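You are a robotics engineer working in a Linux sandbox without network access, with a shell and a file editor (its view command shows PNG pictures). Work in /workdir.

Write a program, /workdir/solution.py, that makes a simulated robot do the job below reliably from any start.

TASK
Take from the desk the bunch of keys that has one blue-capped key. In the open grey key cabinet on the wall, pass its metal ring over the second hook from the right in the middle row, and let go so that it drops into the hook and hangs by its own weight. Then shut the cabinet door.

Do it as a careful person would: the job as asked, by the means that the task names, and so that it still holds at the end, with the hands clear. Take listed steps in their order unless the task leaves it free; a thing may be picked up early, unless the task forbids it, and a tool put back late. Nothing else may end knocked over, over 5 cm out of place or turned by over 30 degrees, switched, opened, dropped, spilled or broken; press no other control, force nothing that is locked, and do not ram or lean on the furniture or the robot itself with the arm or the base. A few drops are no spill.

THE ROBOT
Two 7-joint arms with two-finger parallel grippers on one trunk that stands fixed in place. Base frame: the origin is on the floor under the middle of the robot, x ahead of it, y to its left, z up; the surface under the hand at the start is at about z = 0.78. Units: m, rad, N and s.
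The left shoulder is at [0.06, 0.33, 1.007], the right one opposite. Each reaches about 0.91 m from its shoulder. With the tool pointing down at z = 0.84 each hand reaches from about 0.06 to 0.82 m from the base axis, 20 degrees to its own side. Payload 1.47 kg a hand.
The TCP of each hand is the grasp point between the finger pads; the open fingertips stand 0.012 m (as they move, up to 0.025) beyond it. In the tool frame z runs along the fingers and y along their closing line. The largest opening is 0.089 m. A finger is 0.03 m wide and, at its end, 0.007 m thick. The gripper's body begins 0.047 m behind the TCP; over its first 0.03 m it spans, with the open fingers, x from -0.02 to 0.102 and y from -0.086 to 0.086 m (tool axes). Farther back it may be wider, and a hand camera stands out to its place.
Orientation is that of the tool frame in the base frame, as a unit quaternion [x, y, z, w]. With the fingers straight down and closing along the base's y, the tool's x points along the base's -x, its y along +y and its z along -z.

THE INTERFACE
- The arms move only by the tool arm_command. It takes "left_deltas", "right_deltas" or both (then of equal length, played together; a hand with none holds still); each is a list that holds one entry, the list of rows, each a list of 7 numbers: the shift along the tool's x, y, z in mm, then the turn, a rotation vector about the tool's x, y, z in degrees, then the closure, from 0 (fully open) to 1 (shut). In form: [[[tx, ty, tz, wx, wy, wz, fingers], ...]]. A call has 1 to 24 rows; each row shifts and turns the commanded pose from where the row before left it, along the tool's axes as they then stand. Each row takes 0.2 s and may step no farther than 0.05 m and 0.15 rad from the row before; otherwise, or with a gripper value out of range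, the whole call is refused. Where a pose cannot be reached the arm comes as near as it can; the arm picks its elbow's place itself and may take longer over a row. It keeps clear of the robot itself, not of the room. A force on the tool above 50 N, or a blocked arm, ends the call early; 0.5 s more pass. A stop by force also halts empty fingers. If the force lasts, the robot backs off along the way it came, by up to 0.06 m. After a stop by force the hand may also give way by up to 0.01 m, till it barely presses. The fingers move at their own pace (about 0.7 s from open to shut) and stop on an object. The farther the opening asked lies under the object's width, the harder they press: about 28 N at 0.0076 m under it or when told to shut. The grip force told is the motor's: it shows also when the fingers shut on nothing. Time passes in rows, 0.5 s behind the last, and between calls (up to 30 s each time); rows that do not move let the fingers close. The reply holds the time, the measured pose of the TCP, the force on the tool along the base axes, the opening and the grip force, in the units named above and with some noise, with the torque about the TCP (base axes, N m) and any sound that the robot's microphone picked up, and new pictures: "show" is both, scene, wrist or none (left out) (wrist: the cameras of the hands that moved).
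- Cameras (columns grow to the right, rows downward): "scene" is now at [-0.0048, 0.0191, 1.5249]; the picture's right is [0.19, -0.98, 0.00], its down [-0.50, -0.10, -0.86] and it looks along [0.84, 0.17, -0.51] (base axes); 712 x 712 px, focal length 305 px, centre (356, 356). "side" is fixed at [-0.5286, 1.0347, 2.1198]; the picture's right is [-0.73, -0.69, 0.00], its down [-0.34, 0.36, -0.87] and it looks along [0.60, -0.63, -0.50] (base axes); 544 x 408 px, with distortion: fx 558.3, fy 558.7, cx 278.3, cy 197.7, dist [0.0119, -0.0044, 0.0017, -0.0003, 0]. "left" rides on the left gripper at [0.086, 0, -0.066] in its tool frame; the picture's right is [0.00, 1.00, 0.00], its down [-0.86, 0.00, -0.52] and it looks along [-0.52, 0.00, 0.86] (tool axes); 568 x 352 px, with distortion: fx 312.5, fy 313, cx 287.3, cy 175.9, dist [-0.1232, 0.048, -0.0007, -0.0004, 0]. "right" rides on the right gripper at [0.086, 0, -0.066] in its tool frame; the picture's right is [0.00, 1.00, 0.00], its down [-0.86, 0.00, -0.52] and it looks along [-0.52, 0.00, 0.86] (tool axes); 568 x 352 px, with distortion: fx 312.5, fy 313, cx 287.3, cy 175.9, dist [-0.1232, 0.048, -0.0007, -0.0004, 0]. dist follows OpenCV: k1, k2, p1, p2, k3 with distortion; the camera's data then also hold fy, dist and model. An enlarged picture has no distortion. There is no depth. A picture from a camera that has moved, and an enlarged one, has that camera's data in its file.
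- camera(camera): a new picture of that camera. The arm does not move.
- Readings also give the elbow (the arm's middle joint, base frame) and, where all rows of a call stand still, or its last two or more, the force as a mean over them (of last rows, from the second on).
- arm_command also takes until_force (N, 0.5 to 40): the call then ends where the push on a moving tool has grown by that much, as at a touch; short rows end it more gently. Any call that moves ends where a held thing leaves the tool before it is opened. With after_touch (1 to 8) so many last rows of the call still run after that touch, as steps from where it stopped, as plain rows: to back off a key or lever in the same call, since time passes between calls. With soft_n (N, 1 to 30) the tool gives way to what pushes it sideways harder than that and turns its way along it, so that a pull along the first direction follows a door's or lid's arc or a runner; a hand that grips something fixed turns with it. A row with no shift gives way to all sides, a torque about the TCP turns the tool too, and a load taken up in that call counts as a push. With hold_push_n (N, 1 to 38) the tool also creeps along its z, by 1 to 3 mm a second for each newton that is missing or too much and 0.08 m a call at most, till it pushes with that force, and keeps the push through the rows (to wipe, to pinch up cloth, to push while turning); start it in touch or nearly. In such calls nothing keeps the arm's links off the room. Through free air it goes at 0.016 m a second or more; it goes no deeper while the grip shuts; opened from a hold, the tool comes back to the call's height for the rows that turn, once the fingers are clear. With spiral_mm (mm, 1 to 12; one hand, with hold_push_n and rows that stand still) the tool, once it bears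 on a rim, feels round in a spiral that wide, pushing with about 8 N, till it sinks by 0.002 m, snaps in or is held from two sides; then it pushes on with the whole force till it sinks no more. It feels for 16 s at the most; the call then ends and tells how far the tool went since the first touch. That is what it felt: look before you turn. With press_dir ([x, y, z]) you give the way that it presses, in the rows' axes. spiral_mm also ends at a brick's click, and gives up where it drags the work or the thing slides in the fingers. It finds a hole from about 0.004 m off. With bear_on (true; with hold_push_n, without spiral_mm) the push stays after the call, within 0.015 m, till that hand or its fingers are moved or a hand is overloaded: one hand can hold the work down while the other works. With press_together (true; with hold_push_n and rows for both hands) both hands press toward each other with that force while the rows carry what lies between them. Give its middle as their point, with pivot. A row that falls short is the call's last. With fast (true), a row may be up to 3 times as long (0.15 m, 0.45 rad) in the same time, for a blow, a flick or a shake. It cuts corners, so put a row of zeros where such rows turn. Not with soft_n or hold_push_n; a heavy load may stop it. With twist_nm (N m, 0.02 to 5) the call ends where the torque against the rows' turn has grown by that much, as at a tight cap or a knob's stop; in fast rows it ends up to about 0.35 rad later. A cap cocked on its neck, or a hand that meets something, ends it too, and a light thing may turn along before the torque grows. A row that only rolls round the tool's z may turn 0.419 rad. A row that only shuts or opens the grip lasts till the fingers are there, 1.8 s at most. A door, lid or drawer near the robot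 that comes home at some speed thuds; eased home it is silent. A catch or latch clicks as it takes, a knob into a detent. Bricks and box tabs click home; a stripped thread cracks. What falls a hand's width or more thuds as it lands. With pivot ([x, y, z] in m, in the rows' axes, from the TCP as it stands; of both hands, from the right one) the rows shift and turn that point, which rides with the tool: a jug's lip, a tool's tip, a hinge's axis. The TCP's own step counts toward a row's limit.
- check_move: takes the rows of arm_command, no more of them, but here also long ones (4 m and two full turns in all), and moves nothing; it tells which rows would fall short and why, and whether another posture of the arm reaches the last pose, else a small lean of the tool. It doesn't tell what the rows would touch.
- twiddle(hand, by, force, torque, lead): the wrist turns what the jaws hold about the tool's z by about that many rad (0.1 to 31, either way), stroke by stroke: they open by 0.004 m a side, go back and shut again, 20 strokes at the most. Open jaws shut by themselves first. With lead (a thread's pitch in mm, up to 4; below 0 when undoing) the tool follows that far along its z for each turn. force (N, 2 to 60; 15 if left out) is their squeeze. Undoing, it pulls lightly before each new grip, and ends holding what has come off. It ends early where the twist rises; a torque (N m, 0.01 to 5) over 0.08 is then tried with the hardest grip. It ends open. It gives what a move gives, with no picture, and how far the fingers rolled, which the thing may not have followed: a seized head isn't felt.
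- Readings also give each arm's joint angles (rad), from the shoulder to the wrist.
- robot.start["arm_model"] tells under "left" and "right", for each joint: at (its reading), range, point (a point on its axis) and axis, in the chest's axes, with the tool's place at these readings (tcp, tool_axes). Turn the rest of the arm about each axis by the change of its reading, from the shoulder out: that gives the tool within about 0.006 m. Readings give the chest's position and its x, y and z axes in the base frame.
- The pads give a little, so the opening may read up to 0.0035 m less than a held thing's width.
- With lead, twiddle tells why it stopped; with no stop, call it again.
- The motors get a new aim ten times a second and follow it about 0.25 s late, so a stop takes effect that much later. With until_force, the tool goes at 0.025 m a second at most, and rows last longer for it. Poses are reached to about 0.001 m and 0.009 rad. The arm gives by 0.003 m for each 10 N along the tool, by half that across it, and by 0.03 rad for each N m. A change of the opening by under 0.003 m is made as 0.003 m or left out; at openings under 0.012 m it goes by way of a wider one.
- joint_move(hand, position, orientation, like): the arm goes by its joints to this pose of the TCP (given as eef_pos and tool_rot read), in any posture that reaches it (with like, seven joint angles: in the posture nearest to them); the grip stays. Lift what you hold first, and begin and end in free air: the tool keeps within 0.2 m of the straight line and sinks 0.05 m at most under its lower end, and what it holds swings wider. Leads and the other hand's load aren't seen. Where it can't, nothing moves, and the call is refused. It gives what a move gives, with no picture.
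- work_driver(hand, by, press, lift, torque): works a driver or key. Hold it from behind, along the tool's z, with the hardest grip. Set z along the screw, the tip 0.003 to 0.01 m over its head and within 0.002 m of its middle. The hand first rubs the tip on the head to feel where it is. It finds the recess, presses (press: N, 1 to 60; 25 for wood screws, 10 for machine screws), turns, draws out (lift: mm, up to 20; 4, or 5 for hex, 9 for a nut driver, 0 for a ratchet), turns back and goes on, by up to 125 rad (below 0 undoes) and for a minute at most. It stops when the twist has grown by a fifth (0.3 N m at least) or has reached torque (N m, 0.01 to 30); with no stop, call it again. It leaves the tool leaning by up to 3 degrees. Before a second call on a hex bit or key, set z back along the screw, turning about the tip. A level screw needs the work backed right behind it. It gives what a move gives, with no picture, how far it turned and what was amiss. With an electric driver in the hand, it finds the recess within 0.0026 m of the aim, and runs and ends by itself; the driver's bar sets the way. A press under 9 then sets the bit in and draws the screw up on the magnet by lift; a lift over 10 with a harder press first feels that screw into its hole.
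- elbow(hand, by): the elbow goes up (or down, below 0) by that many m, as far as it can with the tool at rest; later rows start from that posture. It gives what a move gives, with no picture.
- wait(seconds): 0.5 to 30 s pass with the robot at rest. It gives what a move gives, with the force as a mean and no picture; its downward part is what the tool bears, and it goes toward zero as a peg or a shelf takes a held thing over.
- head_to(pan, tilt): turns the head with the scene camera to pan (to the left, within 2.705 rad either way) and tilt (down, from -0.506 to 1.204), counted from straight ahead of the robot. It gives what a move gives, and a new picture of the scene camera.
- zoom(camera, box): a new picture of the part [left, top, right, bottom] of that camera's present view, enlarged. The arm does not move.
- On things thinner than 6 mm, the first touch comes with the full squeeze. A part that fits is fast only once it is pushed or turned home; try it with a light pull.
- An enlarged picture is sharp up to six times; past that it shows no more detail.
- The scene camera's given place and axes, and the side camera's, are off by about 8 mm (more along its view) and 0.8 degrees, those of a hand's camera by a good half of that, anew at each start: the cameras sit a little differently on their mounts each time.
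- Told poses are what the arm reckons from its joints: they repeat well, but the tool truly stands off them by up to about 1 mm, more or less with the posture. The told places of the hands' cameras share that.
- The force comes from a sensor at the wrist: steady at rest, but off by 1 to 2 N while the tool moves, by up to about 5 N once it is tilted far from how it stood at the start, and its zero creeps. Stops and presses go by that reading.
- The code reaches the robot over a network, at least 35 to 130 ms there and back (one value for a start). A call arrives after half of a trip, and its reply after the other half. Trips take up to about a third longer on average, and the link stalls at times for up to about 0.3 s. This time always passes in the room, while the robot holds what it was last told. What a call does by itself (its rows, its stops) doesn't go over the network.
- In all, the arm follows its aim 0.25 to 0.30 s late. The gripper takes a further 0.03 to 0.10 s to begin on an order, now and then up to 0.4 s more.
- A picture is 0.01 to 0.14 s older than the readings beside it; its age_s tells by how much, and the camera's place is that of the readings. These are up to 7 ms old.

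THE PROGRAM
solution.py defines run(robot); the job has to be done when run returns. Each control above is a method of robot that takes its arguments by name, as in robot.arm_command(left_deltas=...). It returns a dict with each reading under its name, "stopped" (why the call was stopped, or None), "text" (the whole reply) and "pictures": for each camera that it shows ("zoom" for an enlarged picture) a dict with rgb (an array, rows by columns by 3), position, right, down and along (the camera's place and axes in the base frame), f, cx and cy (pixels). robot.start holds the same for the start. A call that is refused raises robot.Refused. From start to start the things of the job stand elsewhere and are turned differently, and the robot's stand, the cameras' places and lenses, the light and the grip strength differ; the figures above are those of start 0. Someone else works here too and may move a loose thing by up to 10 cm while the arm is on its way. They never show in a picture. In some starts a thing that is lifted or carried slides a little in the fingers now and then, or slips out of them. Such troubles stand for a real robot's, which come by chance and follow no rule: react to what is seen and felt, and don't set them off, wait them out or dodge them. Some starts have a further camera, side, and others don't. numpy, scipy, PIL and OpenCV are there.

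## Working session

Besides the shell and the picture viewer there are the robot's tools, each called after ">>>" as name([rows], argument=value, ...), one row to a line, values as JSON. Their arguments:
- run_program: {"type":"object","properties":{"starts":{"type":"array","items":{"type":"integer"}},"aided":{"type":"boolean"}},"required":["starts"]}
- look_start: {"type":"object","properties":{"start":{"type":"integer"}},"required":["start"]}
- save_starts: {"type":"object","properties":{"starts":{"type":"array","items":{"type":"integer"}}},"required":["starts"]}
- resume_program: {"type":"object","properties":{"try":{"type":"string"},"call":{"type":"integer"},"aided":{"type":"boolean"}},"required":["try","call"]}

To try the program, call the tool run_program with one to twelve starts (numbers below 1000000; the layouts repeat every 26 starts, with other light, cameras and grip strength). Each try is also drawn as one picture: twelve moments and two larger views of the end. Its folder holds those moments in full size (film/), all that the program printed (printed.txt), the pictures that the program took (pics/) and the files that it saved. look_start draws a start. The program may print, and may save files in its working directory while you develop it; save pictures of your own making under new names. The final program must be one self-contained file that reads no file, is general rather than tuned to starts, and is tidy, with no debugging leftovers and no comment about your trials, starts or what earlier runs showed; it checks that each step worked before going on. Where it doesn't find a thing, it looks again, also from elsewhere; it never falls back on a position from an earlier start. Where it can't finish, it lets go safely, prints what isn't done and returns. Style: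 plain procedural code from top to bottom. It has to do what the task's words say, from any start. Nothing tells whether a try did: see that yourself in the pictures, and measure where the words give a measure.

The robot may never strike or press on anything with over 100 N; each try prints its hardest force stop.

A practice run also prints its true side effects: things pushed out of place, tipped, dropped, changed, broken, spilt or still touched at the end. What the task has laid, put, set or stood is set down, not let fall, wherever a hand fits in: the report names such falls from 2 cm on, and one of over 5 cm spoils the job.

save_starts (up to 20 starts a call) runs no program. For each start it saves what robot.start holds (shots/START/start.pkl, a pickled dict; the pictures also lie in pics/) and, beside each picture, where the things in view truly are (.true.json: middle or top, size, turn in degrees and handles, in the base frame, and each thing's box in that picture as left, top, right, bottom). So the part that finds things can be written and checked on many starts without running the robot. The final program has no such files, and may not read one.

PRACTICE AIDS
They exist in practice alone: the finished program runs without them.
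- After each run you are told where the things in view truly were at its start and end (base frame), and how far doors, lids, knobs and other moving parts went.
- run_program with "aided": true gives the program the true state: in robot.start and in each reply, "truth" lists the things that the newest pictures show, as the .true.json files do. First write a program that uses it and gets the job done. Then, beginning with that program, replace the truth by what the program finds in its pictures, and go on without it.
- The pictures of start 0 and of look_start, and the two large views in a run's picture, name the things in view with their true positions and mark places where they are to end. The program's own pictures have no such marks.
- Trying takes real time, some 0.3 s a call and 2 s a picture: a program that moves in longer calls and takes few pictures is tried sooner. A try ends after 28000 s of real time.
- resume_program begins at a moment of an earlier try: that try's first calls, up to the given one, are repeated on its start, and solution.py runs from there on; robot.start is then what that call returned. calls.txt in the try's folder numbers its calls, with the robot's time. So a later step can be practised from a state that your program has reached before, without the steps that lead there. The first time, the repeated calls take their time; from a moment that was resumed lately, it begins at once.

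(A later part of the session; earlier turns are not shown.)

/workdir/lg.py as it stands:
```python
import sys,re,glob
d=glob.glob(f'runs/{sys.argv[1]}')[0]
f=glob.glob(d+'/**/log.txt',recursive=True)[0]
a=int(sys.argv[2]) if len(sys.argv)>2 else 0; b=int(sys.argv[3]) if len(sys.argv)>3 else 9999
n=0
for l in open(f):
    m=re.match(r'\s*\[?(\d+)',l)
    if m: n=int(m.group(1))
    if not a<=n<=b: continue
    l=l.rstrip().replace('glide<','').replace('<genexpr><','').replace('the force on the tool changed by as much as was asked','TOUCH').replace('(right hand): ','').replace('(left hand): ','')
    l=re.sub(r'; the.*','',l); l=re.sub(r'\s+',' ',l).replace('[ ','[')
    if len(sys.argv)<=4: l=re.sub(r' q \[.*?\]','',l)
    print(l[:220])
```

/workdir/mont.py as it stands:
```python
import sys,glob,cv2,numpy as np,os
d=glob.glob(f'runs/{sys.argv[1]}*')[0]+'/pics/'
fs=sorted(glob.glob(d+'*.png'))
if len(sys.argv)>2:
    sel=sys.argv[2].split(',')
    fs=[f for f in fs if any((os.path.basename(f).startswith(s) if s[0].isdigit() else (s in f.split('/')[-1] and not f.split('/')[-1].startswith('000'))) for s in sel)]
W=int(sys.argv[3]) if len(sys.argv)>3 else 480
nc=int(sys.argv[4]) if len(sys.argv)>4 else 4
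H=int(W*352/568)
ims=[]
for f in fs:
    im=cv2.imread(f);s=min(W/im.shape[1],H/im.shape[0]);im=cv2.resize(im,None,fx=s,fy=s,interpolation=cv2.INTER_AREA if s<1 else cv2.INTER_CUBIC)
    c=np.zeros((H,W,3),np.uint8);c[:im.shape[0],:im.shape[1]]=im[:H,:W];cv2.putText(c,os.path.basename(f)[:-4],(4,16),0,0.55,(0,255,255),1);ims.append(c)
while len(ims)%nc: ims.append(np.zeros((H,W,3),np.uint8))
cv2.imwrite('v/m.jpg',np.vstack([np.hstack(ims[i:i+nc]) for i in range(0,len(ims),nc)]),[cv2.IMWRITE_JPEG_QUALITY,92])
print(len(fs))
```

>>> run_program(starts=[1,2,3,4], aided=true)

```text
start 1: the program ran to its end; ended at 155 s after 85 calls; force stops 0; side effects: none; picture: runs/017_start1/film.png
truly, at the start (base frame, m): bunch of keys middle [0.289, -0.099, 0.783], turned -39.0 degrees; middle fourth key hook top [0.766, -0.053, 1.388], turned -90.0 degrees; key cabinet door middle [0.563, 0.18, 1.38], turned to 105.0 degrees (shut 0.0, open 105.0); right code wheel middle [0.713, 0.39, 1.308], turned to 0.0 degrees (shut 0.0, open 300.0); middle code wheel middle [0.713, 0.45, 1.308], turned to 0.0 degrees (shut 0.0, open 300.0); key safe door middle [0.723, 0.449, 1.283], turned to 0.0 degrees (shut 0.0, open 110.0); alarm test key middle [0.355, 0.302, 0.806], slid to -0.0 (shut 0.0, open 0.002); alarm battery flap middle [0.407, 0.33, 0.805], turned to -0.0 degrees (shut 0.0, open 110.0); left code wheel middle [0.713, 0.51, 1.308], turned to 0.0 degrees (shut 0.0, open 300.0); carbon monoxide alarm middle [0.375, 0.33, 0.792], turned -90.0 degrees; alkaline battery middle [0.399, 0.328, 0.791], turned -90.0 degrees; key card middle [0.34, -0.34, 0.781], turned -104.0 degrees
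truly, at the end (base frame, m): bunch of keys middle [0.763, -0.053, 1.358], turned 128.0 degrees; middle fourth key hook top [0.766, -0.053, 1.388], turned -90.0 degrees; key cabinet door middle [0.718, -0.001, 1.38], turned to -0.0 degrees (shut 0.0, open 105.0); pen middle [0.36, 0.5, 0.785], turned -20.0 degrees; new key card middle [0.37, -0.48, 0.781], turned -82.0 degrees; alarm test key middle [0.355, 0.302, 0.806], slid to -0.0 (shut 0.0, open 0.002); key card middle [0.34, -0.34, 0.781], turned -104.0 degrees; carbon monoxide alarm middle [0.375, 0.33, 0.792], turned -90.0 degrees; alarm battery flap middle [0.407, 0.33, 0.805], turned to -0.0 degrees (shut 0.0, open 110.0); alkaline battery middle [0.399, 0.328, 0.791], turned -90.0 degrees; mug middle [0.328, -0.774, 0.896], turned -130.0 degrees; erase key middle [0.516, -0.486, 0.804], slid to -0.0 (shut 0.0, open 0.002); guest registration card middle [0.37, 0.66, 0.78], turned -86.0 degrees; write key middle [0.55, -0.486, 0.804], slid to -0.0 (shut 0.0, open 0.002); kettle lid middle [0.551, -0.785, 1.065], turned to -0.0 degrees (shut 0.0, open 82.0); nights dial middle [0.615, -0.47, 0.857], turned to 0.0 degrees (shut 0.0, open 200.0)
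truly, parts that move: key cabinet door turns from 0 (shut) to 105 (open) degrees: 105 at the start, -0 to 105 on the way, -0 at the end; right code wheel turns from 0 (shut) to 300 (open) degrees: 0 at the start, 0 to 0 on the way, 0 at the end; middle code wheel turns from 0 (shut) to 300 (open) degrees: 0 at the start, 0 to 0 on the way, 0 at the end; key safe door turns from 0 (shut) to 110 (open) degrees: 0 at the start, 0 to 0 on the way, 0 at the end; alarm test key slides from 0 (shut) to 2 (open) mm: -0 at the start, -0 to -0 on the way, -0 at the end; alarm battery flap turns from 0 (shut) to 110 (open) degrees: -0 at the start, -0 to -0 on the way, -0 at the end; left code wheel turns from 0 (shut) to 300 (open) degrees: 0 at the start, 0 to 0 on the way, 0 at the end; terminal C key slides from 0 (shut) to 2 (open) mm: -0 at the start, -0 to -0 on the way, -0 at the end
Done: the keys hang on their hook and the cabinet door is shut.
cal {'right': array([0. , 3.8, 5.3])} calls 83 time 155.0

start 2: the program ran to its end; ended at 289 s after 169 calls; force stops 0; side effects: none; picture: runs/017_start2/film.png
truly, at the start (base frame, m): bunch of keys middle [0.261, -0.058, 0.783], turned -83.0 degrees; middle fourth key hook top [0.766, -0.053, 1.388], turned -90.0 degrees; key cabinet door middle [0.563, 0.18, 1.38], turned to 105.0 degrees (shut 0.0, open 105.0); right code wheel middle [0.713, 0.39, 1.308], turned to 0.0 degrees (shut 0.0, open 300.0); middle code wheel middle [0.713, 0.45, 1.308], turned to 0.0 degrees (shut 0.0, open 300.0); key safe door middle [0.723, 0.449, 1.283], turned to 0.0 degrees (shut 0.0, open 110.0); alarm test key middle [0.355, 0.302, 0.806], slid to -0.0 (shut 0.0, open 0.002); alarm battery flap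 middle [0.407, 0.33, 0.805], turned to -0.0 degrees (shut 0.0, open 110.0); left code wheel middle [0.713, 0.51, 1.308], turned to 0.0 degrees (shut 0.0, open 300.0); carbon monoxide alarm middle [0.375, 0.33, 0.792], turned -90.0 degrees; alkaline battery middle [0.399, 0.328, 0.791], turned -90.0 degrees; key card middle [0.34, -0.34, 0.781], turned -104.0 degrees
truly, at the end (base frame, m): bunch of keys middle [0.765, -0.052, 1.358], turned -68.0 degrees; middle fourth key hook top [0.766, -0.053, 1.388], turned -90.0 degrees; key cabinet door middle [0.718, -0.001, 1.38], turned to -0.0 degrees (shut 0.0, open 105.0); pen middle [0.36, 0.5, 0.785], turned -20.0 degrees; new key card middle [0.37, -0.48, 0.781], turned -82.0 degrees; alarm test key middle [0.355, 0.302, 0.806], slid to -0.0 (shut 0.0, open 0.002); carbon monoxide alarm middle [0.375, 0.33, 0.792], turned -90.0 degrees; key card middle [0.34, -0.34, 0.781], turned -104.0 degrees; alarm battery flap middle [0.407, 0.33, 0.805], turned to -0.0 degrees (shut 0.0, open 110.0); alkaline battery middle [0.399, 0.328, 0.791], turned -90.0 degrees; mug middle [0.328, -0.774, 0.896], turned -130.0 degrees; erase key middle [0.516, -0.486, 0.804], slid to -0.0 (shut 0.0, open 0.002); guest registration card middle [0.37, 0.66, 0.78], turned -86.0 degrees; write key middle [0.55, -0.486, 0.804], slid to -0.0 (shut 0.0, open 0.002); kettle lid middle [0.551, -0.785, 1.065], turned to -0.0 degrees (shut 0.0, open 82.0); nights dial middle [0.615, -0.47, 0.857], turned to 0.0 degrees (shut 0.0, open 200.0)
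truly, parts that move: key cabinet door turns from 0 (shut) to 105 (open) degrees: 105 at the start, -0 to 105 on the way, -0 at the end; right code wheel turns from 0 (shut) to 300 (open) degrees: 0 at the start, 0 to 0 on the way, 0 at the end; middle code wheel turns from 0 (shut) to 300 (open) degrees: 0 at the start, 0 to 0 on the way, 0 at the end; key safe door turns from 0 (shut) to 110 (open) degrees: 0 at the start, 0 to 0 on the way, 0 at the end; alarm test key slides from 0 (shut) to 2 (open) mm: -0 at the start, -0 to -0 on the way, -0 at the end; alarm battery flap turns from 0 (shut) to 110 (open) degrees: -0 at the start, -0 to -0 on the way, -0 at the end; left code wheel turns from 0 (shut) to 300 (open) degrees: 0 at the start, 0 to 0 on the way, 0 at the end; terminal C key slides from 0 (shut) to 2 (open) mm: -0 at the start, -0 to -0 on the way, -0 at the end
Done: the keys hang on their hook and the cabinet door is shut.
cal {'right': array([-3.7, -0.2,  2.1])} calls 168 time 289.1

start 3: the program ran to its end; ended at 126 s after 62 calls; force stops 0; side effects: none; picture: runs/017_start3/film.png
truly, at the start (base frame, m): bunch of keys middle [0.371, 0.006, 0.783], turned 103.0 degrees; middle fourth key hook top [0.816, -0.003, 1.388], turned -90.0 degrees; key cabinet door middle [0.613, 0.23, 1.38], turned to 105.0 degrees (shut 0.0, open 105.0); alarm test key middle [0.405, 0.352, 0.806], slid to -0.0 (shut 0.0, open 0.002); alarm battery flap middle [0.457, 0.38, 0.805], turned to -0.0 degrees (shut 0.0, open 110.0)
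truly, at the end (base frame, m): bunch of keys middle [0.813, -0.003, 1.358], turned 122.0 degrees; middle fourth key hook top [0.816, -0.003, 1.388], turned -90.0 degrees; key cabinet door middle [0.768, 0.049, 1.38], turned to -0.0 degrees (shut 0.0, open 105.0); alarm test key middle [0.405, 0.352, 0.806], slid to -0.0 (shut 0.0, open 0.002); mug middle [0.378, -0.724, 0.896], turned -130.0 degrees; carbon monoxide alarm middle [0.425, 0.38, 0.792], turned -90.0 degrees; new key card middle [0.42, -0.43, 0.781], turned -82.0 degrees; pen middle [0.41, 0.55, 0.785], turned -20.0 degrees; alarm battery flap middle [0.457, 0.38, 0.805], turned to -0.0 degrees (shut 0.0, open 110.0); alkaline battery middle [0.449, 0.378, 0.791], turned -90.0 degrees; key card middle [0.39, -0.29, 0.781], turned -104.0 degrees; erase key middle [0.566, -0.436, 0.804], slid to -0.0 (shut 0.0, open 0.002); kettle lid middle [0.601, -0.735, 1.065], turned to -0.0 degrees (shut 0.0, open 82.0)
truly, parts that move: key cabinet door turns from 0 (shut) to 105 (open) degrees: 105 at the start, -0 to 105 on the way, -0 at the end; alarm test key slides from 0 (shut) to 2 (open) mm: -0 at the start, -0 to -0 on the way, -0 at the end; alarm battery flap turns from 0 (shut) to 110 (open) degrees: -0 at the start, -0 to -0 on the way, -0 at the end; terminal 0 key slides from 0 (shut) to 2 (open) mm: -0 at the start, -0 to -0 on the way, -0 at the end; terminal C key slides from 0 (shut) to 2 (open) mm: -0 at the start, -0 to -0 on the way, -0 at the end; terminal OK key slides from 0 (shut) to 2 (open) mm: -0 at the start, -0 to -0 on the way, -0 at the end; terminal 8 key slides from 0 (shut) to 2 (open) mm: -0 at the start, -0 to -0 on the way, -0 at the end; terminal 7 key slides from 0 (shut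) to 2 (open) mm: -0 at the start, -0 to -0 on the way, -0 at the end
Done: the keys hang on their hook and the cabinet door is shut.
cal {'right': array([-1. ,  2.5, -1.6])} calls 61 time 125.7

start 4: the program ran to its end; ended at 155 s after 71 calls; force stops 0; side effects: none; picture: runs/017_start4/film.png
truly, at the start (base frame, m): bunch of keys middle [0.254, -0.012, 0.783], turned -122.0 degrees; middle fourth key hook top [0.766, -0.003, 1.388], turned -90.0 degrees; key cabinet door middle [0.563, 0.23, 1.38], turned to 105.0 degrees (shut 0.0, open 105.0); right code wheel middle [0.713, 0.44, 1.308], turned to 0.0 degrees (shut 0.0, open 300.0); alarm test key middle [0.355, 0.352, 0.806], slid to -0.0 (shut 0.0, open 0.002); middle code wheel middle [0.713, 0.5, 1.308], turned to 0.0 degrees (shut 0.0, open 300.0); key safe door middle [0.723, 0.499, 1.283], turned to 0.0 degrees (shut 0.0, open 110.0); alarm battery flap middle [0.407, 0.38, 0.805], turned to -0.0 degrees (shut 0.0, open 110.0); carbon monoxide alarm middle [0.375, 0.38, 0.792], turned -90.0 degrees; alkaline battery middle [0.399, 0.378, 0.791], turned -90.0 degrees
truly, at the end (base frame, m): bunch of keys middle [0.652, -0.043, 0.803], turned -93.0 degrees; middle fourth key hook top [0.766, -0.003, 1.388], turned -90.0 degrees; key cabinet door middle [0.563, 0.23, 1.38], turned to 105.0 degrees (shut 0.0, open 105.0); print key middle [0.565, 0.125, 0.867], slid to -0.0 (shut 0.0, open 0.002); printer power key middle [0.565, 0.18, 0.867], slid to -0.0 (shut 0.0, open 0.002); alarm test key middle [0.355, 0.352, 0.806], slid to -0.0 (shut 0.0, open 0.002); label printer middle [0.565, 0.15, 0.822], turned -90.0 degrees; printer cover middle [0.635,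 0.151, 0.87], turned to -0.0 degrees (shut 0.0, open 100.0); terminal C key middle [0.449, -0.071, 0.816], slid to -0.0 (shut 0.0, open 0.002); terminal 7 key middle [0.474, -0.071, 0.816], slid to -0.0 (shut 0.0, open 0.002); alarm battery flap middle [0.407, 0.38, 0.805], turned to -0.0 degrees (shut 0.0, open 110.0); alkaline battery middle [0.399, 0.378, 0.791], turned -90.0 degrees; terminal 4 key middle [0.499, -0.071, 0.816], slid to -0.0 (shut 0.0, open 0.002); carbon monoxide alarm middle [0.375, 0.38, 0.792], turned -90.0 degrees; terminal 0 key middle [0.449, -0.1, 0.816], slid to -0.0 (shut 0.0, open 0.002); terminal 1 key middle [0.524, -0.071, 0.816], slid to -0.0 (shut 0.0, open 0.002)
truly, parts that move: key cabinet door turns from 0 (shut) to 105 (open) degrees: 105 at the start, 105 to 105 on the way, 105 at the end; right code wheel turns from 0 (shut) to 300 (open) degrees: 0 at the start, 0 to 0 on the way, 0 at the end; alarm test key slides from 0 (shut) to 2 (open) mm: -0 at the start, -0 to -0 on the way, -0 at the end; middle code wheel turns from 0 (shut) to 300 (open) degrees: 0 at the start, 0 to 0 on the way, 0 at the end; key safe door turns from 0 (shut) to 110 (open) degrees: 0 at the start, 0 to 0 on the way, 0 at the end; alarm battery flap turns from 0 (shut) to 110 (open) degrees: -0 at the start, -0 to -0 on the way, -0 at the end; terminal 0 key slides from 0 (shut) to 2 (open) mm: -0 at the start, -0 to -0 on the way, -0 at the end; terminal C key slides from 0 (shut) to 2 (open) mm: -0 at the start, -0 to -0 on the way, -0 at the end
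Not done: the keys do not hang on their hook, and the cabinet door was left open.
cal {'right': array([  7.9,  -5.3, -13.1])} calls 66 time 155.1
```

```bash
cd /workdir && python3 summ.py 017; for s in 1 2 3 4; do echo == $s; python3 lg.py 017_start$s | grep -A400 FORCED | grep -E "KEYS.*rot|FORCED|DROP|left the" | head -8; done; python3 lg.py 017_start4 25 70; ls runs/017_start4/pics
```

```text
017_start1 D104.9 r thud@23 xK[26] xK[30] r REL@57 D104.9 D28.4 click D-1.1 | Done: the
017_start2 D104.9 r thud@25 xK[26] xK[30] STOP@46:glide<pick_up STOP@51:glide<pick_up STOP@56:glide<pick_up STOP@61:glide<pick_up STOP@66:glide<pick_up xK[71] STOP@78:glide<pick_up STOP@83:glide<pick_up STOP@88:glide<pick_up STOP@93:glide<pick_up xK[116] REL@142 D104.8 D28.9 click D0.7 | Done: the
017_start3 D104.8 r REL@35 D104.9 D27.9 click D0.5 | Done: the
017_start4 D104.9 thud@24 xK[25] xK[29] xK[31] xK[33] xK[35] xK[37] xK[39] xK[41] r r r r r | Not done:
== 1
 FORCED DROP
 [32] KEYS 0.60/0.4 0.7s [695.6 -17.3 778.4] rot [2.6 -4. -166. ] ERR [4.3 10.6 -1.7]
 [35] KEYS 0.59/0.4 1.2s [690.9 -27.4 779.3] rot [-3. 1.3 -165.7] ERR [-0.1 0.2 0.5]
 [38] KEYS 0.67/0.4 0.1s [689.7 -27.1 778.7] rot [-1.9 -0.1 -165.1] ERR [-1.3 0.3 -0.3] inhand [-1.4 0.2 23.6] [-0. -1.4 0.4]
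 [41] KEYS 0.64/0.4 0.9s [690. -26.9 779.2] rot [-0.4 -1.2 -165. ] ERR [-1. 0.5 -0.2] inhand [-0.2 -0.3 0.5] [0.6 0.1 -0. ]
 [48] KEYS 0.59/0.4 1.6s [619.6 -43.7 1436.3] rot [119.7 10.4 -123.3] inhand [-5.4 0.2 0.5] [1.8 -1.6 0.3]
 [50] KEYS 0.56/0.4 1.1s [721.2 -54.1 1397.1] rot [121.3 10.4 -122.5] inhand [-5.2 -0.2 0.8] [2. -0.7 0.5]
 [52] KEYS 0.60/0.4 1.9s [744. -51.8 1392.8] rot [120.2 11.3 -122.5] inhand [-5.5 0.5 0.7] [1. -1.2 0.3]
== 2
 FORCED DROP
 [30] KEYS 0.47/0.4 0.7s [612.2 -32.7 780.9] rot [-0.9 10.4 -109.2] ERR [-5.7 8.4 -0.3]
 [32] KEYS 0.59/0.4 0.6s [619.8 -33.5 777.5] rot [0.9 -1.3 -109.6] ERR [1.4 8. -2. ]
 [35] KEYS 0.45/0.4 1.7s [619.8 -38.3 781. ] rot [-5. -11.1 -109.2] ERR [1.4 4.1 4.9]
 [38] KEYS 0.52/0.4 0.3s [618.5 -40.2 780.3] rot [-0.8 -2.8 -109.3] ERR [0.2 1.4 1.6] inhand [-6. 1.2 29.3] [-3.8 6.8 0.1]
 [41] KEYS 0.47/0.4 0.9s [618.5 -40.5 780.6] rot [-0.2 -1.3 -109.6] ERR [0.2 1.1 1.4] inhand [-4.8 1.7 9.4] [-0.9 2.2 -0.4]
 [44] KEYS 0.52/0.4 1.5s [619.2 -39. 781.4] rot [0.1 1.6 -110.3] ERR [0.7 2.5 1.6]
 [49] KEYS 0.50/0.4 0.9s [619.1 -39.4 780.9] rot [-2.2 0.8 -109.9] ERR [0.8 2.1 1.8]
== 3
 FORCED DROP
 [26] KEYS 0.54/0.4 1.4s [687.6 -5.1 1452.7] rot [123.3 6.2 -126.5] inhand [-2.6 -4. -0.8] [9.5 -2.8 -0.7]
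 [28] KEYS 0.52/0.4 1.1s [771.1 -1.7 1398.1] rot [122.7 7.2 -126.7] inhand [-4.2 -3.2 -0.1] [8.8 -3.2 -0.9]
 [30] KEYS 0.54/0.4 1.5s [792.1 -2.4 1395.4] rot [123.2 7.1 -126. ] inhand [-3.5 -3.5 -0.1] [8.8 -2.6 -0.7]
 [32] KEYS 0.56/0.4 0.6s [817.1 -2.9 1388. ] rot [123.5 7.1 -125.7] inhand [-2.3 -3.3 -0.6] [8.8 -2.3 -0.7]
 [38] KEYS 0.51/0.4 0.7s [816.2 -2.2 1380.3] rot [123. 5.2 -126.8]
== 4
 FORCED DROP
 [31] KEYS 0.41/0.4 0.5s [647.4 134.7 779.7] rot [-3.5 5.8 78.2]
 [41] KEYS 0.41/0.4 0.6s [293.7 -224.4 861. ] rot [12.8 -11. -37.5]
 [41] KEYS 0.41/0.4 0.5s [294.1 -224.6 860.4] rot [12.6 -11.2 -37.5]
 [43] KEYS 0.41/0.4 1.3s [614.4 128.6 814.3] rot [-2.2 5. 81.2]
 [43] KEYS 0.41/0.4 0.5s [570.6 120.5 860.6] rot [3.1 5.1 85.3]
 [25] CAB 0.46/0.22 0.6s [767.1 -1.8 1388.1] rot [-0.1 0.3 0.5] ERR [1.1 1.2 0.1]
 [25] KEYS 0.15/0.4 0.7s
 26 44.0 by_joints<swing<withdraw r [0.3967, -0.0025, 0.9993] F [0.4, 0.5, 0.6] w 0.0 g 21.3
 27 47.8 travel<park r [0.2589, -0.4609, 1.1196] F [0.1, 0.3, 0.1] w 0.0148 g 0.1
 [29] KEYS 0.33/0.4 0.5s
 [29] KEYS 0.33/0.4 0.6s
 [29] KEYS 0.31/0.4 0.5s
 [29] KEYS 0.20/0.4 0.4s
 [29] KEYS 0.22/0.4 0.4s
 [31] KEYS 0.29/0.4 0.5s
 [31] KEYS 0.39/0.4 0.8s
 [31] KEYS 0.41/0.4 0.5s [647.4 134.7 779.7] rot [-3.5 5.8 78.2]
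 [31] KEYS 0.24/0.4 0.4s
 [31] KEYS 0.19/0.4 0.4s
 [33] KEYS 0.23/0.4 0.7s
 [33] KEYS 0.36/0.4 0.5s
 [33] KEYS 0.23/0.4 0.4s
 [33] KEYS 0.31/0.4 0.5s
 [33] KEYS 0.18/0.4 0.5s
 [35] KEYS 0.27/0.4 0.9s
 [35] KEYS 0.23/0.4 1.0s
 [35] KEYS 0.27/0.4 1.9s
 [35] KEYS 0.27/0.4 1.0s
 [35] KEYS 0.26/0.4 0.5s
 [37] KEYS 0.27/0.4 0.6s
 [37] KEYS 0.27/0.4 0.5s
 [37] KEYS 0.24/0.4 0.4s
 [37] KEYS 0.27/0.4 0.4s
 [37] KEYS 0.28/0.4 0.7s
 [39] KEYS 0.22/0.4 0.8s
 [39] KEYS 0.23/0.4 0.7s
 [39] KEYS 0.19/0.4 0.7s
 [39] KEYS 0.30/0.4 0.8s
 [39] KEYS 0.23/0.4 0.6s
 [41] KEYS 0.36/0.4 0.5s
 [41] KEYS 0.41/0.4 0.6s [293.7 -224.4 861. ] rot [12.8 -11. -37.5]
 [41] KEYS 0.36/0.4 0.6s
 [41] KEYS 0.41/0.4 0.5s [294.1 -224.6 860.4] rot [12.6 -11.2 -37.5]
 [41] KEYS 0.30/0.4 0.4s
 [41] KEYS 0.28/0.4 0.4s
 [41] KEYS 0.19/0.4 0.4s
 [41] KEYS 0.20/0.4 0.6s
 [41] KEYS 0.21/0.4 1.2s
 [41] KEYS 0.25/0.4 1.0s
 [43] KEYS 0.26/0.4 1.8s
 [43] KEYS 0.24/0.4 1.0s
 [43] KEYS 0.41/0.4 1.3s [614.4 128.6 814.3] rot [-2.2 5. 81.2]
 [43] KEYS 0.41/0.4 0.5s [570.6 120.5 860.6] rot [3.1 5.1 85.3]
 [43] KEYS 0.19/0.4 0.7s
 [43] KEYS 0.23/0.4 1.1s
 [43] KEYS 0.19/0.4 0.6s
 [43] KEYS 0.23/0.4 0.8s
 [43] KEYS 0.20/0.4 0.9s
 [43] KEYS 0.19/0.4 0.9s
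 [45] KEYS 0.21/0.4 1.3s
 [45] KEYS 0.23/0.4 1.4s
 [45] KEYS 0.34/0.4 1.4s
 [45] KEYS 0.35/0.4 0.9s
 [45] KEYS 0.31/0.4 0.7s
 [45] KEYS 0.28/0.4 0.7s
 [45] KEYS 0.18/0.4 0.5s
 [45] KEYS 0.19/0.4 0.5s
 [45] KEYS 0.16/0.4 0.4s
 [45] KEYS 0.17/0.4 0.5s
 [47] KEYS 0.26/0.4 0.8s
 [47] KEYS 0.25/0.4 0.8s
 [47] KEYS 0.24/0.4 1.0s
 [47] KEYS 0.24/0.4 0.8s
 [47] KEYS 0.25/0.4 0.7s
 [47] KEYS 0.27/0.4 0.5s
 [47] KEYS 0.30/0.4 0.5s
 [47] KEYS 0.34/0.4 0.4s
 [47] KEYS 0.33/0.4 0.4s
 [47] KEYS 0.34/0.4 0.5s
 [49] KEYS 0.26/0.4 0.6s
 [49] KEYS 0.28/0.4 0.4s
 [49] KEYS 0.27/0.4 0.4s
 [49] KEYS 0.28/0.4 0.5s
 [49] KEYS 0.25/0.4 0.6s
 [49] KEYS 0.27/0.4 0.9s
 [49] KEYS 0.26/0.4 0.6s
 [49] KEYS 0.28/0.4 0.6s
 [49] KEYS 0.22/0.4 0.5s
 [49] KEYS 0.20/0.4 0.5s
 [51] KEYS 0.25/0.4 0.5s
 [51] KEYS 0.23/0.4 0.5s
 [51] KEYS 0.25/0.4 0.6s
 [51] KEYS 0.35/0.4 0.5s
 [51] KEYS 0.22/0.4 0.4s
 [51] KEYS 0.19/0.4 0.4s
 [51] KEYS 0.22/0.4 0.5s
 [51] KEYS 0.21/0.4 0.8s
 [51] KEYS 0.29/0.4 0.8s
 [51] KEYS 0.29/0.4 0.5s
 52 109.2 travel<find_keys r [0.3215, -0.099, 1.0511] F [0.3, 0.1, 0.0] w 0.0148 g 0.1
 53 112.1 by_joints<swing<find_keys r [0.3776, -0.0026, 0.9804] F [-0.6, 1.5, -0.7] w 0.0148 g 0.2
 [54] KEYS 0.36/0.4 0.6s
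 [54] KEYS 0.36/0.4 0.6s
 [54] KEYS 0.36/0.4 0.5s
 [54] KEYS 0.37/0.4 0.5s
 [54] KEYS 0.36/0.4 0.5s
 [54] KEYS 0.36/0.4 0.5s
 [54] KEYS 0.21/0.4 0.5s
 [54] KEYS 0.25/0.4 0.5s
 [54] KEYS 0.28/0.4 0.5s
 [54] KEYS 0.27/0.4 0.5s
 [54] KEYS 0.26/0.4 0.5s
 [54] KEYS 0.30/0.4 0.5s
 [54] KEYS 0.19/0.4 0.5s
 [54] KEYS 0.18/0.4 0.5s
 [54] KEYS 0.14/0.4 0.8s
 55 121.2 by_joints<swing<find_keys r [0.5274, -0.0021, 0.9796] F [-0.6, 1.1, -0.6] w 0.0148 g 0.1
 [56] KEYS 0.23/0.4 0.7s
 [56] KEYS 0.23/0.4 0.5s
 [56] KEYS 0.23/0.4 0.8s
 [56] KEYS 0.29/0.4 0.5s
 [56] KEYS 0.26/0.4 0.5s
 [56] KEYS 0.20/0.4 0.5s
 [56] KEYS 0.25/0.4 0.6s
 [56] KEYS 0.24/0.4 0.7s
 [56] KEYS 0.26/0.4 0.5s
 [56] KEYS 0.22/0.4 0.5s
 [56] KEYS 0.22/0.4 0.5s
 [56] KEYS 0.25/0.4 1.0s
 [56] KEYS 0.23/0.4 0.7s
 [56] KEYS 0.22/0.4 0.5s
 [56] KEYS 0.23/0.4 0.7s
 57 130.8 by_joints<swing<find_keys r [0.5289, -0.2027, 0.9799] F [-0.6, 1.4, -0.7] w 0.0148 g 0.0
 [58] KEYS 0.32/0.4 0.7s
 [58] KEYS 0.24/0.4 0.5s
 [58] KEYS 0.22/0.4 0.5s
 [58] KEYS 0.28/0.4 0.5s
 [58] KEYS 0.24/0.4 0.5s
 [58] KEYS 0.22/0.4 0.5s
 [58] KEYS 0.24/0.4 0.5s
 [58] KEYS 0.26/0.4 0.5s
 [58] KEYS 0.22/0.4 0.5s
 [58] KEYS 0.21/0.4 0.5s
 [58] KEYS 0.20/0.4 0.5s
 [58] KEYS 0.20/0.4 0.6s
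 [58] KEYS 0.26/0.4 0.6s
 [58] KEYS 0.20/0.4 0.5s
 [58] KEYS 0.20/0.4 0.5s
REFUSED call it found no way there; nothing moved
 59 139.7 by_joints<swing<find_keys r [0.4385, -0.2028, 0.98] F [-0.6, 1.5, -1.4] w 0.0148 g 0.0
REFUSED call it found no way there; nothing moved
 60 140.9 by_joints<swing<find_keys r [0.4022, -0.2028, 0.9801] F [-0.7, 1.3, -1.3] w 0.0148 g 0.0
REFUSED call it found no way there; nothing moved
 61 141.9 by_joints<swing<find_keys r [0.3879, -0.2025, 0.9799] F [-0.8, 1.2, -0.9] w 0.0148 g 0.0
REFUSED call it found no way there; nothing moved
 62 142.8 by_joints<swing<find_keys r [0.3823, -0.2023, 0.9801] F [-0.5, 1.5, -1.2] w 0.0148 g 0.0
REFUSED call it found no way there; nothing moved
 63 144.6 swing<find_keys r [0.3783, -0.203, 0.9793] F [-0.3, 1.5, -0.8] w 0.0148 g 0.1
 [64] KEYS 0.21/0.4 0.5s
 [64] KEYS 0.24/0.4 0.5s
 [64] KEYS 0.27/0.4 0.6s
 [64] KEYS 0.23/0.4 0.5s
 [64] KEYS 0.22/0.4 0.5s
 [64] KEYS 0.24/0.4 0.6s
 [64] KEYS 0.28/0.4 0.5s
 [64] KEYS 0.23/0.4 0.5s
 [64] KEYS 0.20/0.4 0.5s
 [64] KEYS 0.26/0.4 0.5s
 [64] KEYS 0.24/0.4 0.5s
 [64] KEYS 0.27/0.4 0.5s
 [64] KEYS 0.26/0.4 0.5s
 [64] KEYS 0.25/0.4 0.6s
 [64] KEYS 0.23/0.4 0.5s
 65 155.1 by_joints<swing<find_keys r [0.3761, 0.1477, 0.9798] F [-1.1, 1.4, -0.9] w 0.0148 g 0.1
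 [66] KEYS 0.22/0.4 0.5s
 [66] KEYS 0.21/0.4 0.5s
 [66] KEYS 0.26/0.4 0.5s
 [66] KEYS 0.24/0.4 0.7s
 [66] KEYS 0.25/0.4 0.7s
 [66] KEYS 0.27/0.4 0.6s
 [66] KEYS 0.25/0.4 0.7s
 [66] KEYS 0.24/0.4 0.8s
 [66] KEYS 0.25/0.4 0.7s
 [66] KEYS 0.18/0.4 0.5s
 [66] KEYS 0.15/0.4 0.5s
 [66] KEYS 0.25/0.4 0.5s
 [66] KEYS 0.30/0.4 0.4s
 [66] KEYS 0.31/0.4 0.5s
 [66] KEYS 0.31/0.4 0.5s
000_left.json
000_left.png
000_right.json
000_right.png
000_scene.json
000_scene.png
000_side.json
000_side.png
001_scene.json
001_scene.png
002_zoom.json
002_zoom.png
005_scene.json
005_scene.png
006_zoom.json
006_zoom.png
007_scene.json
007_scene.png
008_zoom.json
008_zoom.png
012_right.json
012_right.png
015_right.json
015_right.png
019_right.json
019_right.png
031_right.json
031_right.png
035_scene.json
035_scene.png
036_zoom.json
036_zoom.png
037_scene.json
037_scene.png
038_zoom.json
038_zoom.png
039_scene.json
039_scene.png
040_zoom.json
040_zoom.png
041_scene.json
041_scene.png
042_zoom.json
042_zoom.png
043_scene.json
043_scene.png
044_zoom.json
044_zoom.png
045_scene.json
045_scene.png
046_zoom.json
046_zoom.png
047_scene.json
047_scene.png
048_zoom.json
048_zoom.png
049_scene.json
049_scene.png
050_zoom.json
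050_zoom.png
051_scene.json
051_scene.png
052_zoom.json
052_zoom.png
053_scene.json
053_scene.png
054_zoom.json
054_zoom.png
055_scene.json
055_scene.png
056_zoom.json
056_zoom.png
057_scene.json
057_scene.png
058_zoom.json
058_zoom.png
062_right.json
062_right.png
065_right.json
065_right.png
068_right.json
068_right.png
080_right.json
080_right.png
083_right.json
083_right.png
```

```bash
cd /workdir && python3 mont.py 017_start4 038,062,065,068 852 2; cp v/m.jpg v/a.jpg; python3 lg.py 017_start2 33 62; ls runs/017_start2/pics | grep png | tr '\n' ' '; python3 lg.py 017_start3 18 28
```

```text
4
 33 55.9 travel<pick_up r [0.3194, -0.0992, 1.0506] F [0.1, 0.1, -0.2] w 0.0149 g 0.0
 34 58.6 by_joints<swing<pick_up r [0.6109, -0.0586, 0.9121] F [-0.2, 0.1, 0.4] w 0.0149 g 0.1
 [35] KEYS 0.45/0.4 1.7s [619.8 -38.3 781. ] rot [-5. -11.1 -109.2] ERR [1.4 4.1 4.9]
 36 60.4 pick_up r [0.5985, -0.0666, 0.9034] F [-0.3, 0.4, 0.1] w 0.0149 g 0.1
 37 63.8 pick_up r [0.6008, -0.077, 0.8349] F [-0.6, 0.5, 0.1] w 0.0149 g 0.1
 [38] KEYS 0.52/0.4 0.3s [618.5 -40.2 780.3] rot [-0.8 -2.8 -109.3] ERR [0.2 1.4 1.6] inhand [-6. 1.2 29.3] [-3.8 6.8 0.1]
 39 65.2 pinch<pick_up r [0.601, -0.0787, 0.833] F [-0.7, 0.4, 0.2] w 0.0149 g 0.0 in row 2 TOUCH
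 40 68.8 pinch<pick_up r [0.6008, -0.0832, 0.8154] F [-0.2, 1.2, -0.6] w 0.0149 g 0.0 in row 15 TOUCH
 [41] KEYS 0.47/0.4 0.9s [618.5 -40.5 780.6] rot [-0.2 -1.3 -109.6] ERR [0.2 1.1 1.4] inhand [-4.8 1.7 9.4] [-0.9 2.2 -0.4]
 42 71.0 pick_up r [0.598, -0.0637, 0.9227] F [-0.2, 0.3, -0.1] w 0.0149 g 0.0
 43 72.2 by_joints<swing<pick_up r [0.6062, -0.0391, 0.9185] F [-0.2, 0.4, 0.1] w 0.0149 g 0.0
 [44] KEYS 0.52/0.4 1.5s [619.2 -39. 781.4] rot [0.1 1.6 -110.3] ERR [0.7 2.5 1.6]
 45 74.1 pick_up r [0.6013, -0.088, 0.895] F [-0.1, -0.1, -0.1] w 0.0149 g 0.1
 46 77.4 pick_up r [0.6006, -0.0876, 0.8394] F [-0.2, 0.0, 0.3] w 0.0149 g 0.0 in row 2 TOUCH
 47 78.7 pick_up r [0.6024, -0.0885, 0.9155] F [-0.4, -0.2, -0.1] w 0.0149 g 0.1
 48 79.9 by_joints<swing<pick_up r [0.6101, -0.0644, 0.915] F [-0.2, 0.0, -0.2] w 0.0149 g 0.0
 [49] KEYS 0.50/0.4 0.9s [619.1 -39.4 780.9] rot [-2.2 0.8 -109.9] ERR [0.8 2.1 1.8]
 50 81.7 pick_up r [0.601, -0.0875, 0.8972] F [-0.2, 0.0, 0.1] w 0.0149 g 0.0
 51 85.1 pick_up r [0.6022, -0.0893, 0.8394] F [-0.6, -0.1, 1.1] w 0.0149 g 0.1 in row 2 TOUCH
 52 86.3 pick_up r [0.6005, -0.0874, 0.9167] F [-0.4, 0.1, -0.1] w 0.0149 g 0.2
 53 87.7 by_joints<swing<pick_up r [0.6102, -0.0643, 0.9167] F [-0.3, 0.3, -0.2] w 0.0149 g 0.1
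 [54] KEYS 0.45/0.4 0.6s [619.2 -39.3 780. ] rot [-4.5 -3.2 -109.9] ERR [0.9 2.6 2.2]
 55 89.2 pick_up r [0.6016, -0.0885, 0.8992] F [-0.4, -0.2, -0.5] w 0.0149 g 0.0
 56 92.6 pick_up r [0.6018, -0.0879, 0.8395] F [-0.3, -0.4, 1.1] w 0.0149 g 0.1 in row 2 TOUCH
 57 93.8 pick_up r [0.6011, -0.0876, 0.9188] F [-0.3, -0.4, -0.6] w 0.0149 g 0.1
 58 95.1 by_joints<swing<pick_up r [0.6105, -0.0642, 0.9191] F [-0.4, 0.5, 0.0] w 0.0149 g 0.1
 [59] KEYS 0.44/0.4 0.8s [619.6 -38.7 780.7] rot [-5.4 -3.7 -110.1] ERR [1.2 3.2 3.2]
 60 96.7 pick_up r [0.6015, -0.0871, 0.9003] F [-0.3, -0.1, -0.3] w 0.0149 g 0.1
 61 100.2 pick_up r [0.6021, -0.0876, 0.8395] F [-0.3, 0.1, 0.2] w 0.0149 g 0.0 in row 2 TOUCH
 62 101.4 pick_up r [0.601, -0.0864, 0.9201] F [-0.3, -0.2, -0.5] w 0.0149 g 0.0
000_left.png 000_right.png 000_scene.png 000_side.png 001_scene.png 002_zoom.png 005_scene.png 006_zoom.png 007_scene.png 008_zoom.png 012_right.png 016_right.png 019_right.png 033_right.png 037_scene.png 038_zoom.png 039_scene.png 040_zoom.png 044_right.png 048_right.png 051_right.png 055_right.png 062_right.png 068_right.png 074_right.png 080_right.png 088_scene.png 089_zoom.png 090_scene.png 091_zoom.png 095_right.png 101_right.png 107_right.png 113_right.png 119_right.png 122_right.png 126_right.png 129_right.png 133_right.png 136_right.png 141_scene.png 142_zoom.png 143_scene.png 144_zoom.png 147_right.png 151_right.png 154_right.png 161_right.png 163_right.png 165_right.png 167_right.png 174_right.png 179_scene.png 180_zoom.png 189_scene.png 190_zoom.png 199_scene.png 200_zoom.png  18 32.3 set_fingers<pinch<pick_up r [0.3656, 0.0339, 0.8052] F [0.2, 0.1, 0.0] w 0.0086 g 28.3
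 19 33.7 pinch<pick_up r [0.3644, 0.0335, 0.9054] F [0.5, -0.2, -0.6] w 0.0086 g 27.6
REFUSED call it found no way there; nothing moved
 20 37.4 by_joints<swing<carry r [0.3985, 0.0318, 0.9739] F [0.1, 0.2, -0.7] w 0.009 g 27.7
 21 40.1 by_joints<swing<carry r [0.4216, 0.0298, 1.0199] F [0.0, 0.0, -0.5] w 0.009 g 28.0
 22 43.1 by_joints<swing<carry r [0.6634, -0.0108, 1.4036] F [0.5, -0.3, -0.8] w 0.0086 g 27.5
 FORCED DROP
 23 44.3 set_fingers<survey<carry r [0.6631, -0.0106, 1.4035] F [0.2, 0.3, -0.7] w 0.0148 g 0.1
 25 52.8 set_fingers<survey<carry r [0.6631, -0.0105, 1.4042] F [0.3, -0.1, -0.1] w 0.009 g 9.2
 [26] CAB 0.28/0.22 1.0s [816.5 -1.8 1390.7] rot [0.3 -0.3 0.4] ERR [0.5 1.2 2.7]
 [26] KEYS 0.54/0.4 1.4s [687.6 -5.1 1452.7] rot [123.3 6.2 -126.5] inhand [-2.6 -4. -0.8] [9.5 -2.8 -0.7]
 27 55.4 carry r [0.7454, -0.0067, 1.3513] F [0.5, 0.3, 0.1] w 0.009 g 9.3
 [28] CAB 0.36/0.22 0.6s [815.7 -2.8 1390.1] rot [0.3 -0.6 0.4] ERR [-0.3 0.2 2.1]
 [28] KEYS 0.52/0.4 1.1s [771.1 -1.7 1398.1] rot [122.7 7.2 -126.7] inhand [-4.2 -3.2 -0.1] [8.8 -3.2 -0.9]
```

View /workdir/v/a.jpg

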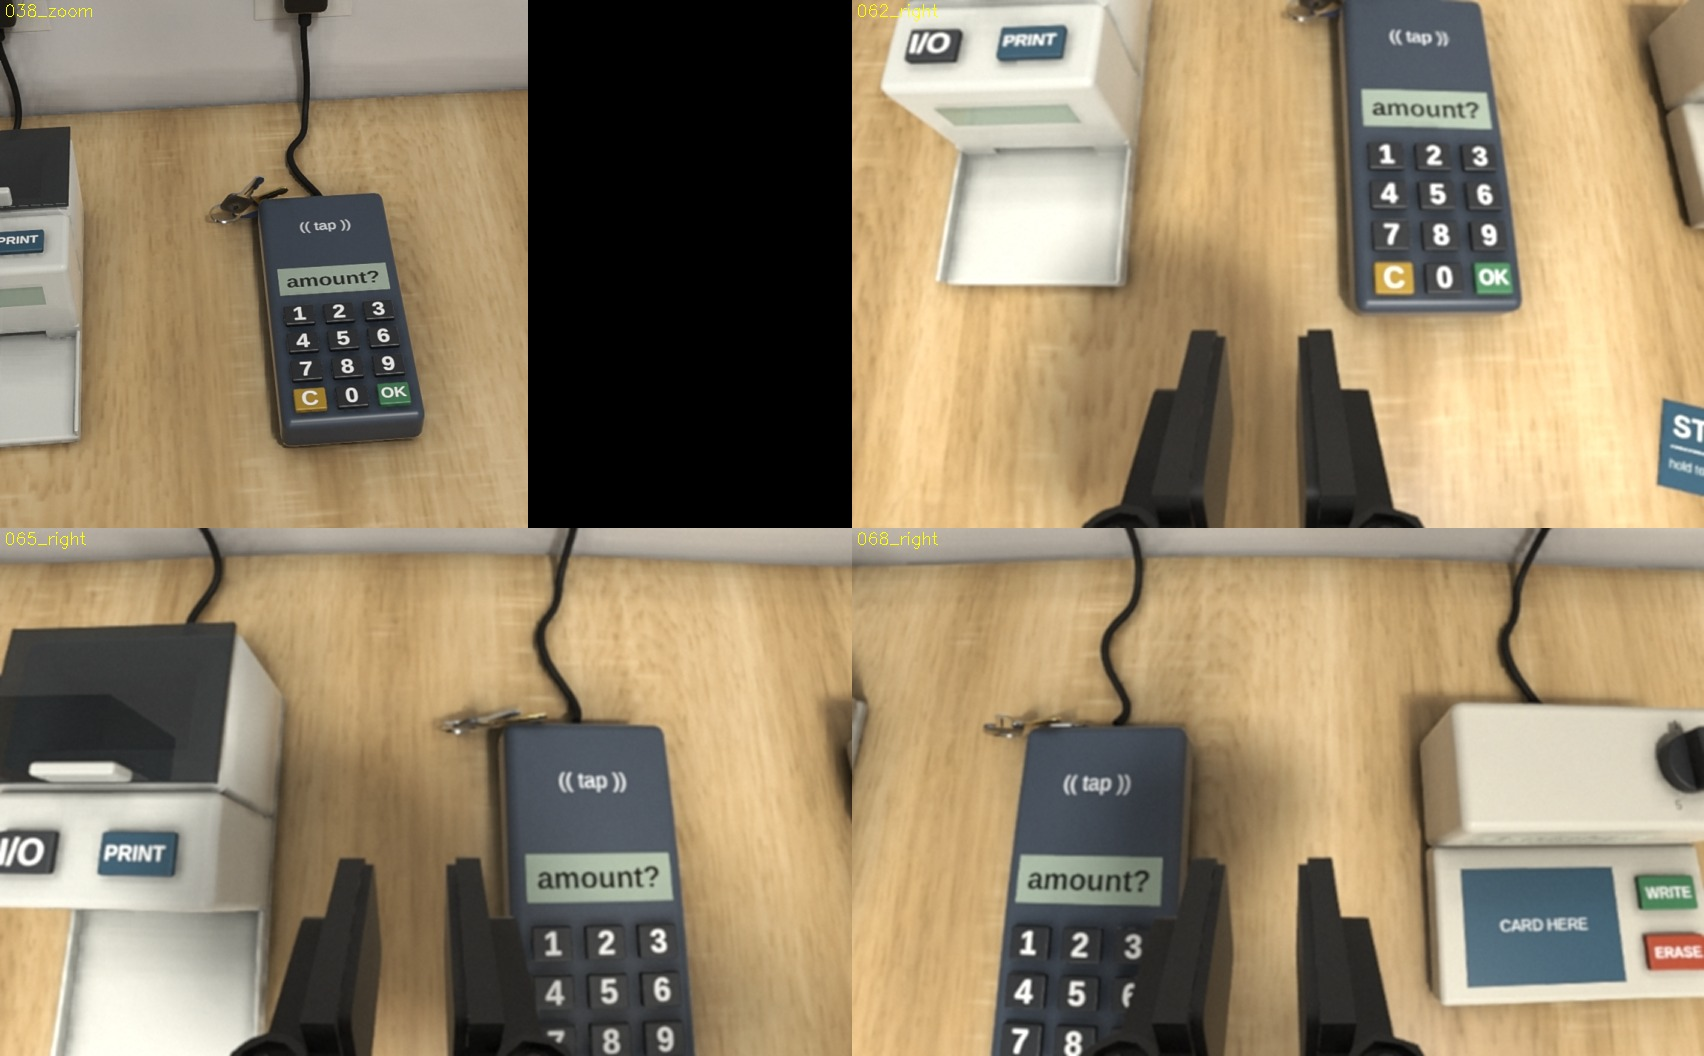

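```bash
cd /workdir && cat main.py tail.py > solution.py
```

```text
(no output)
```

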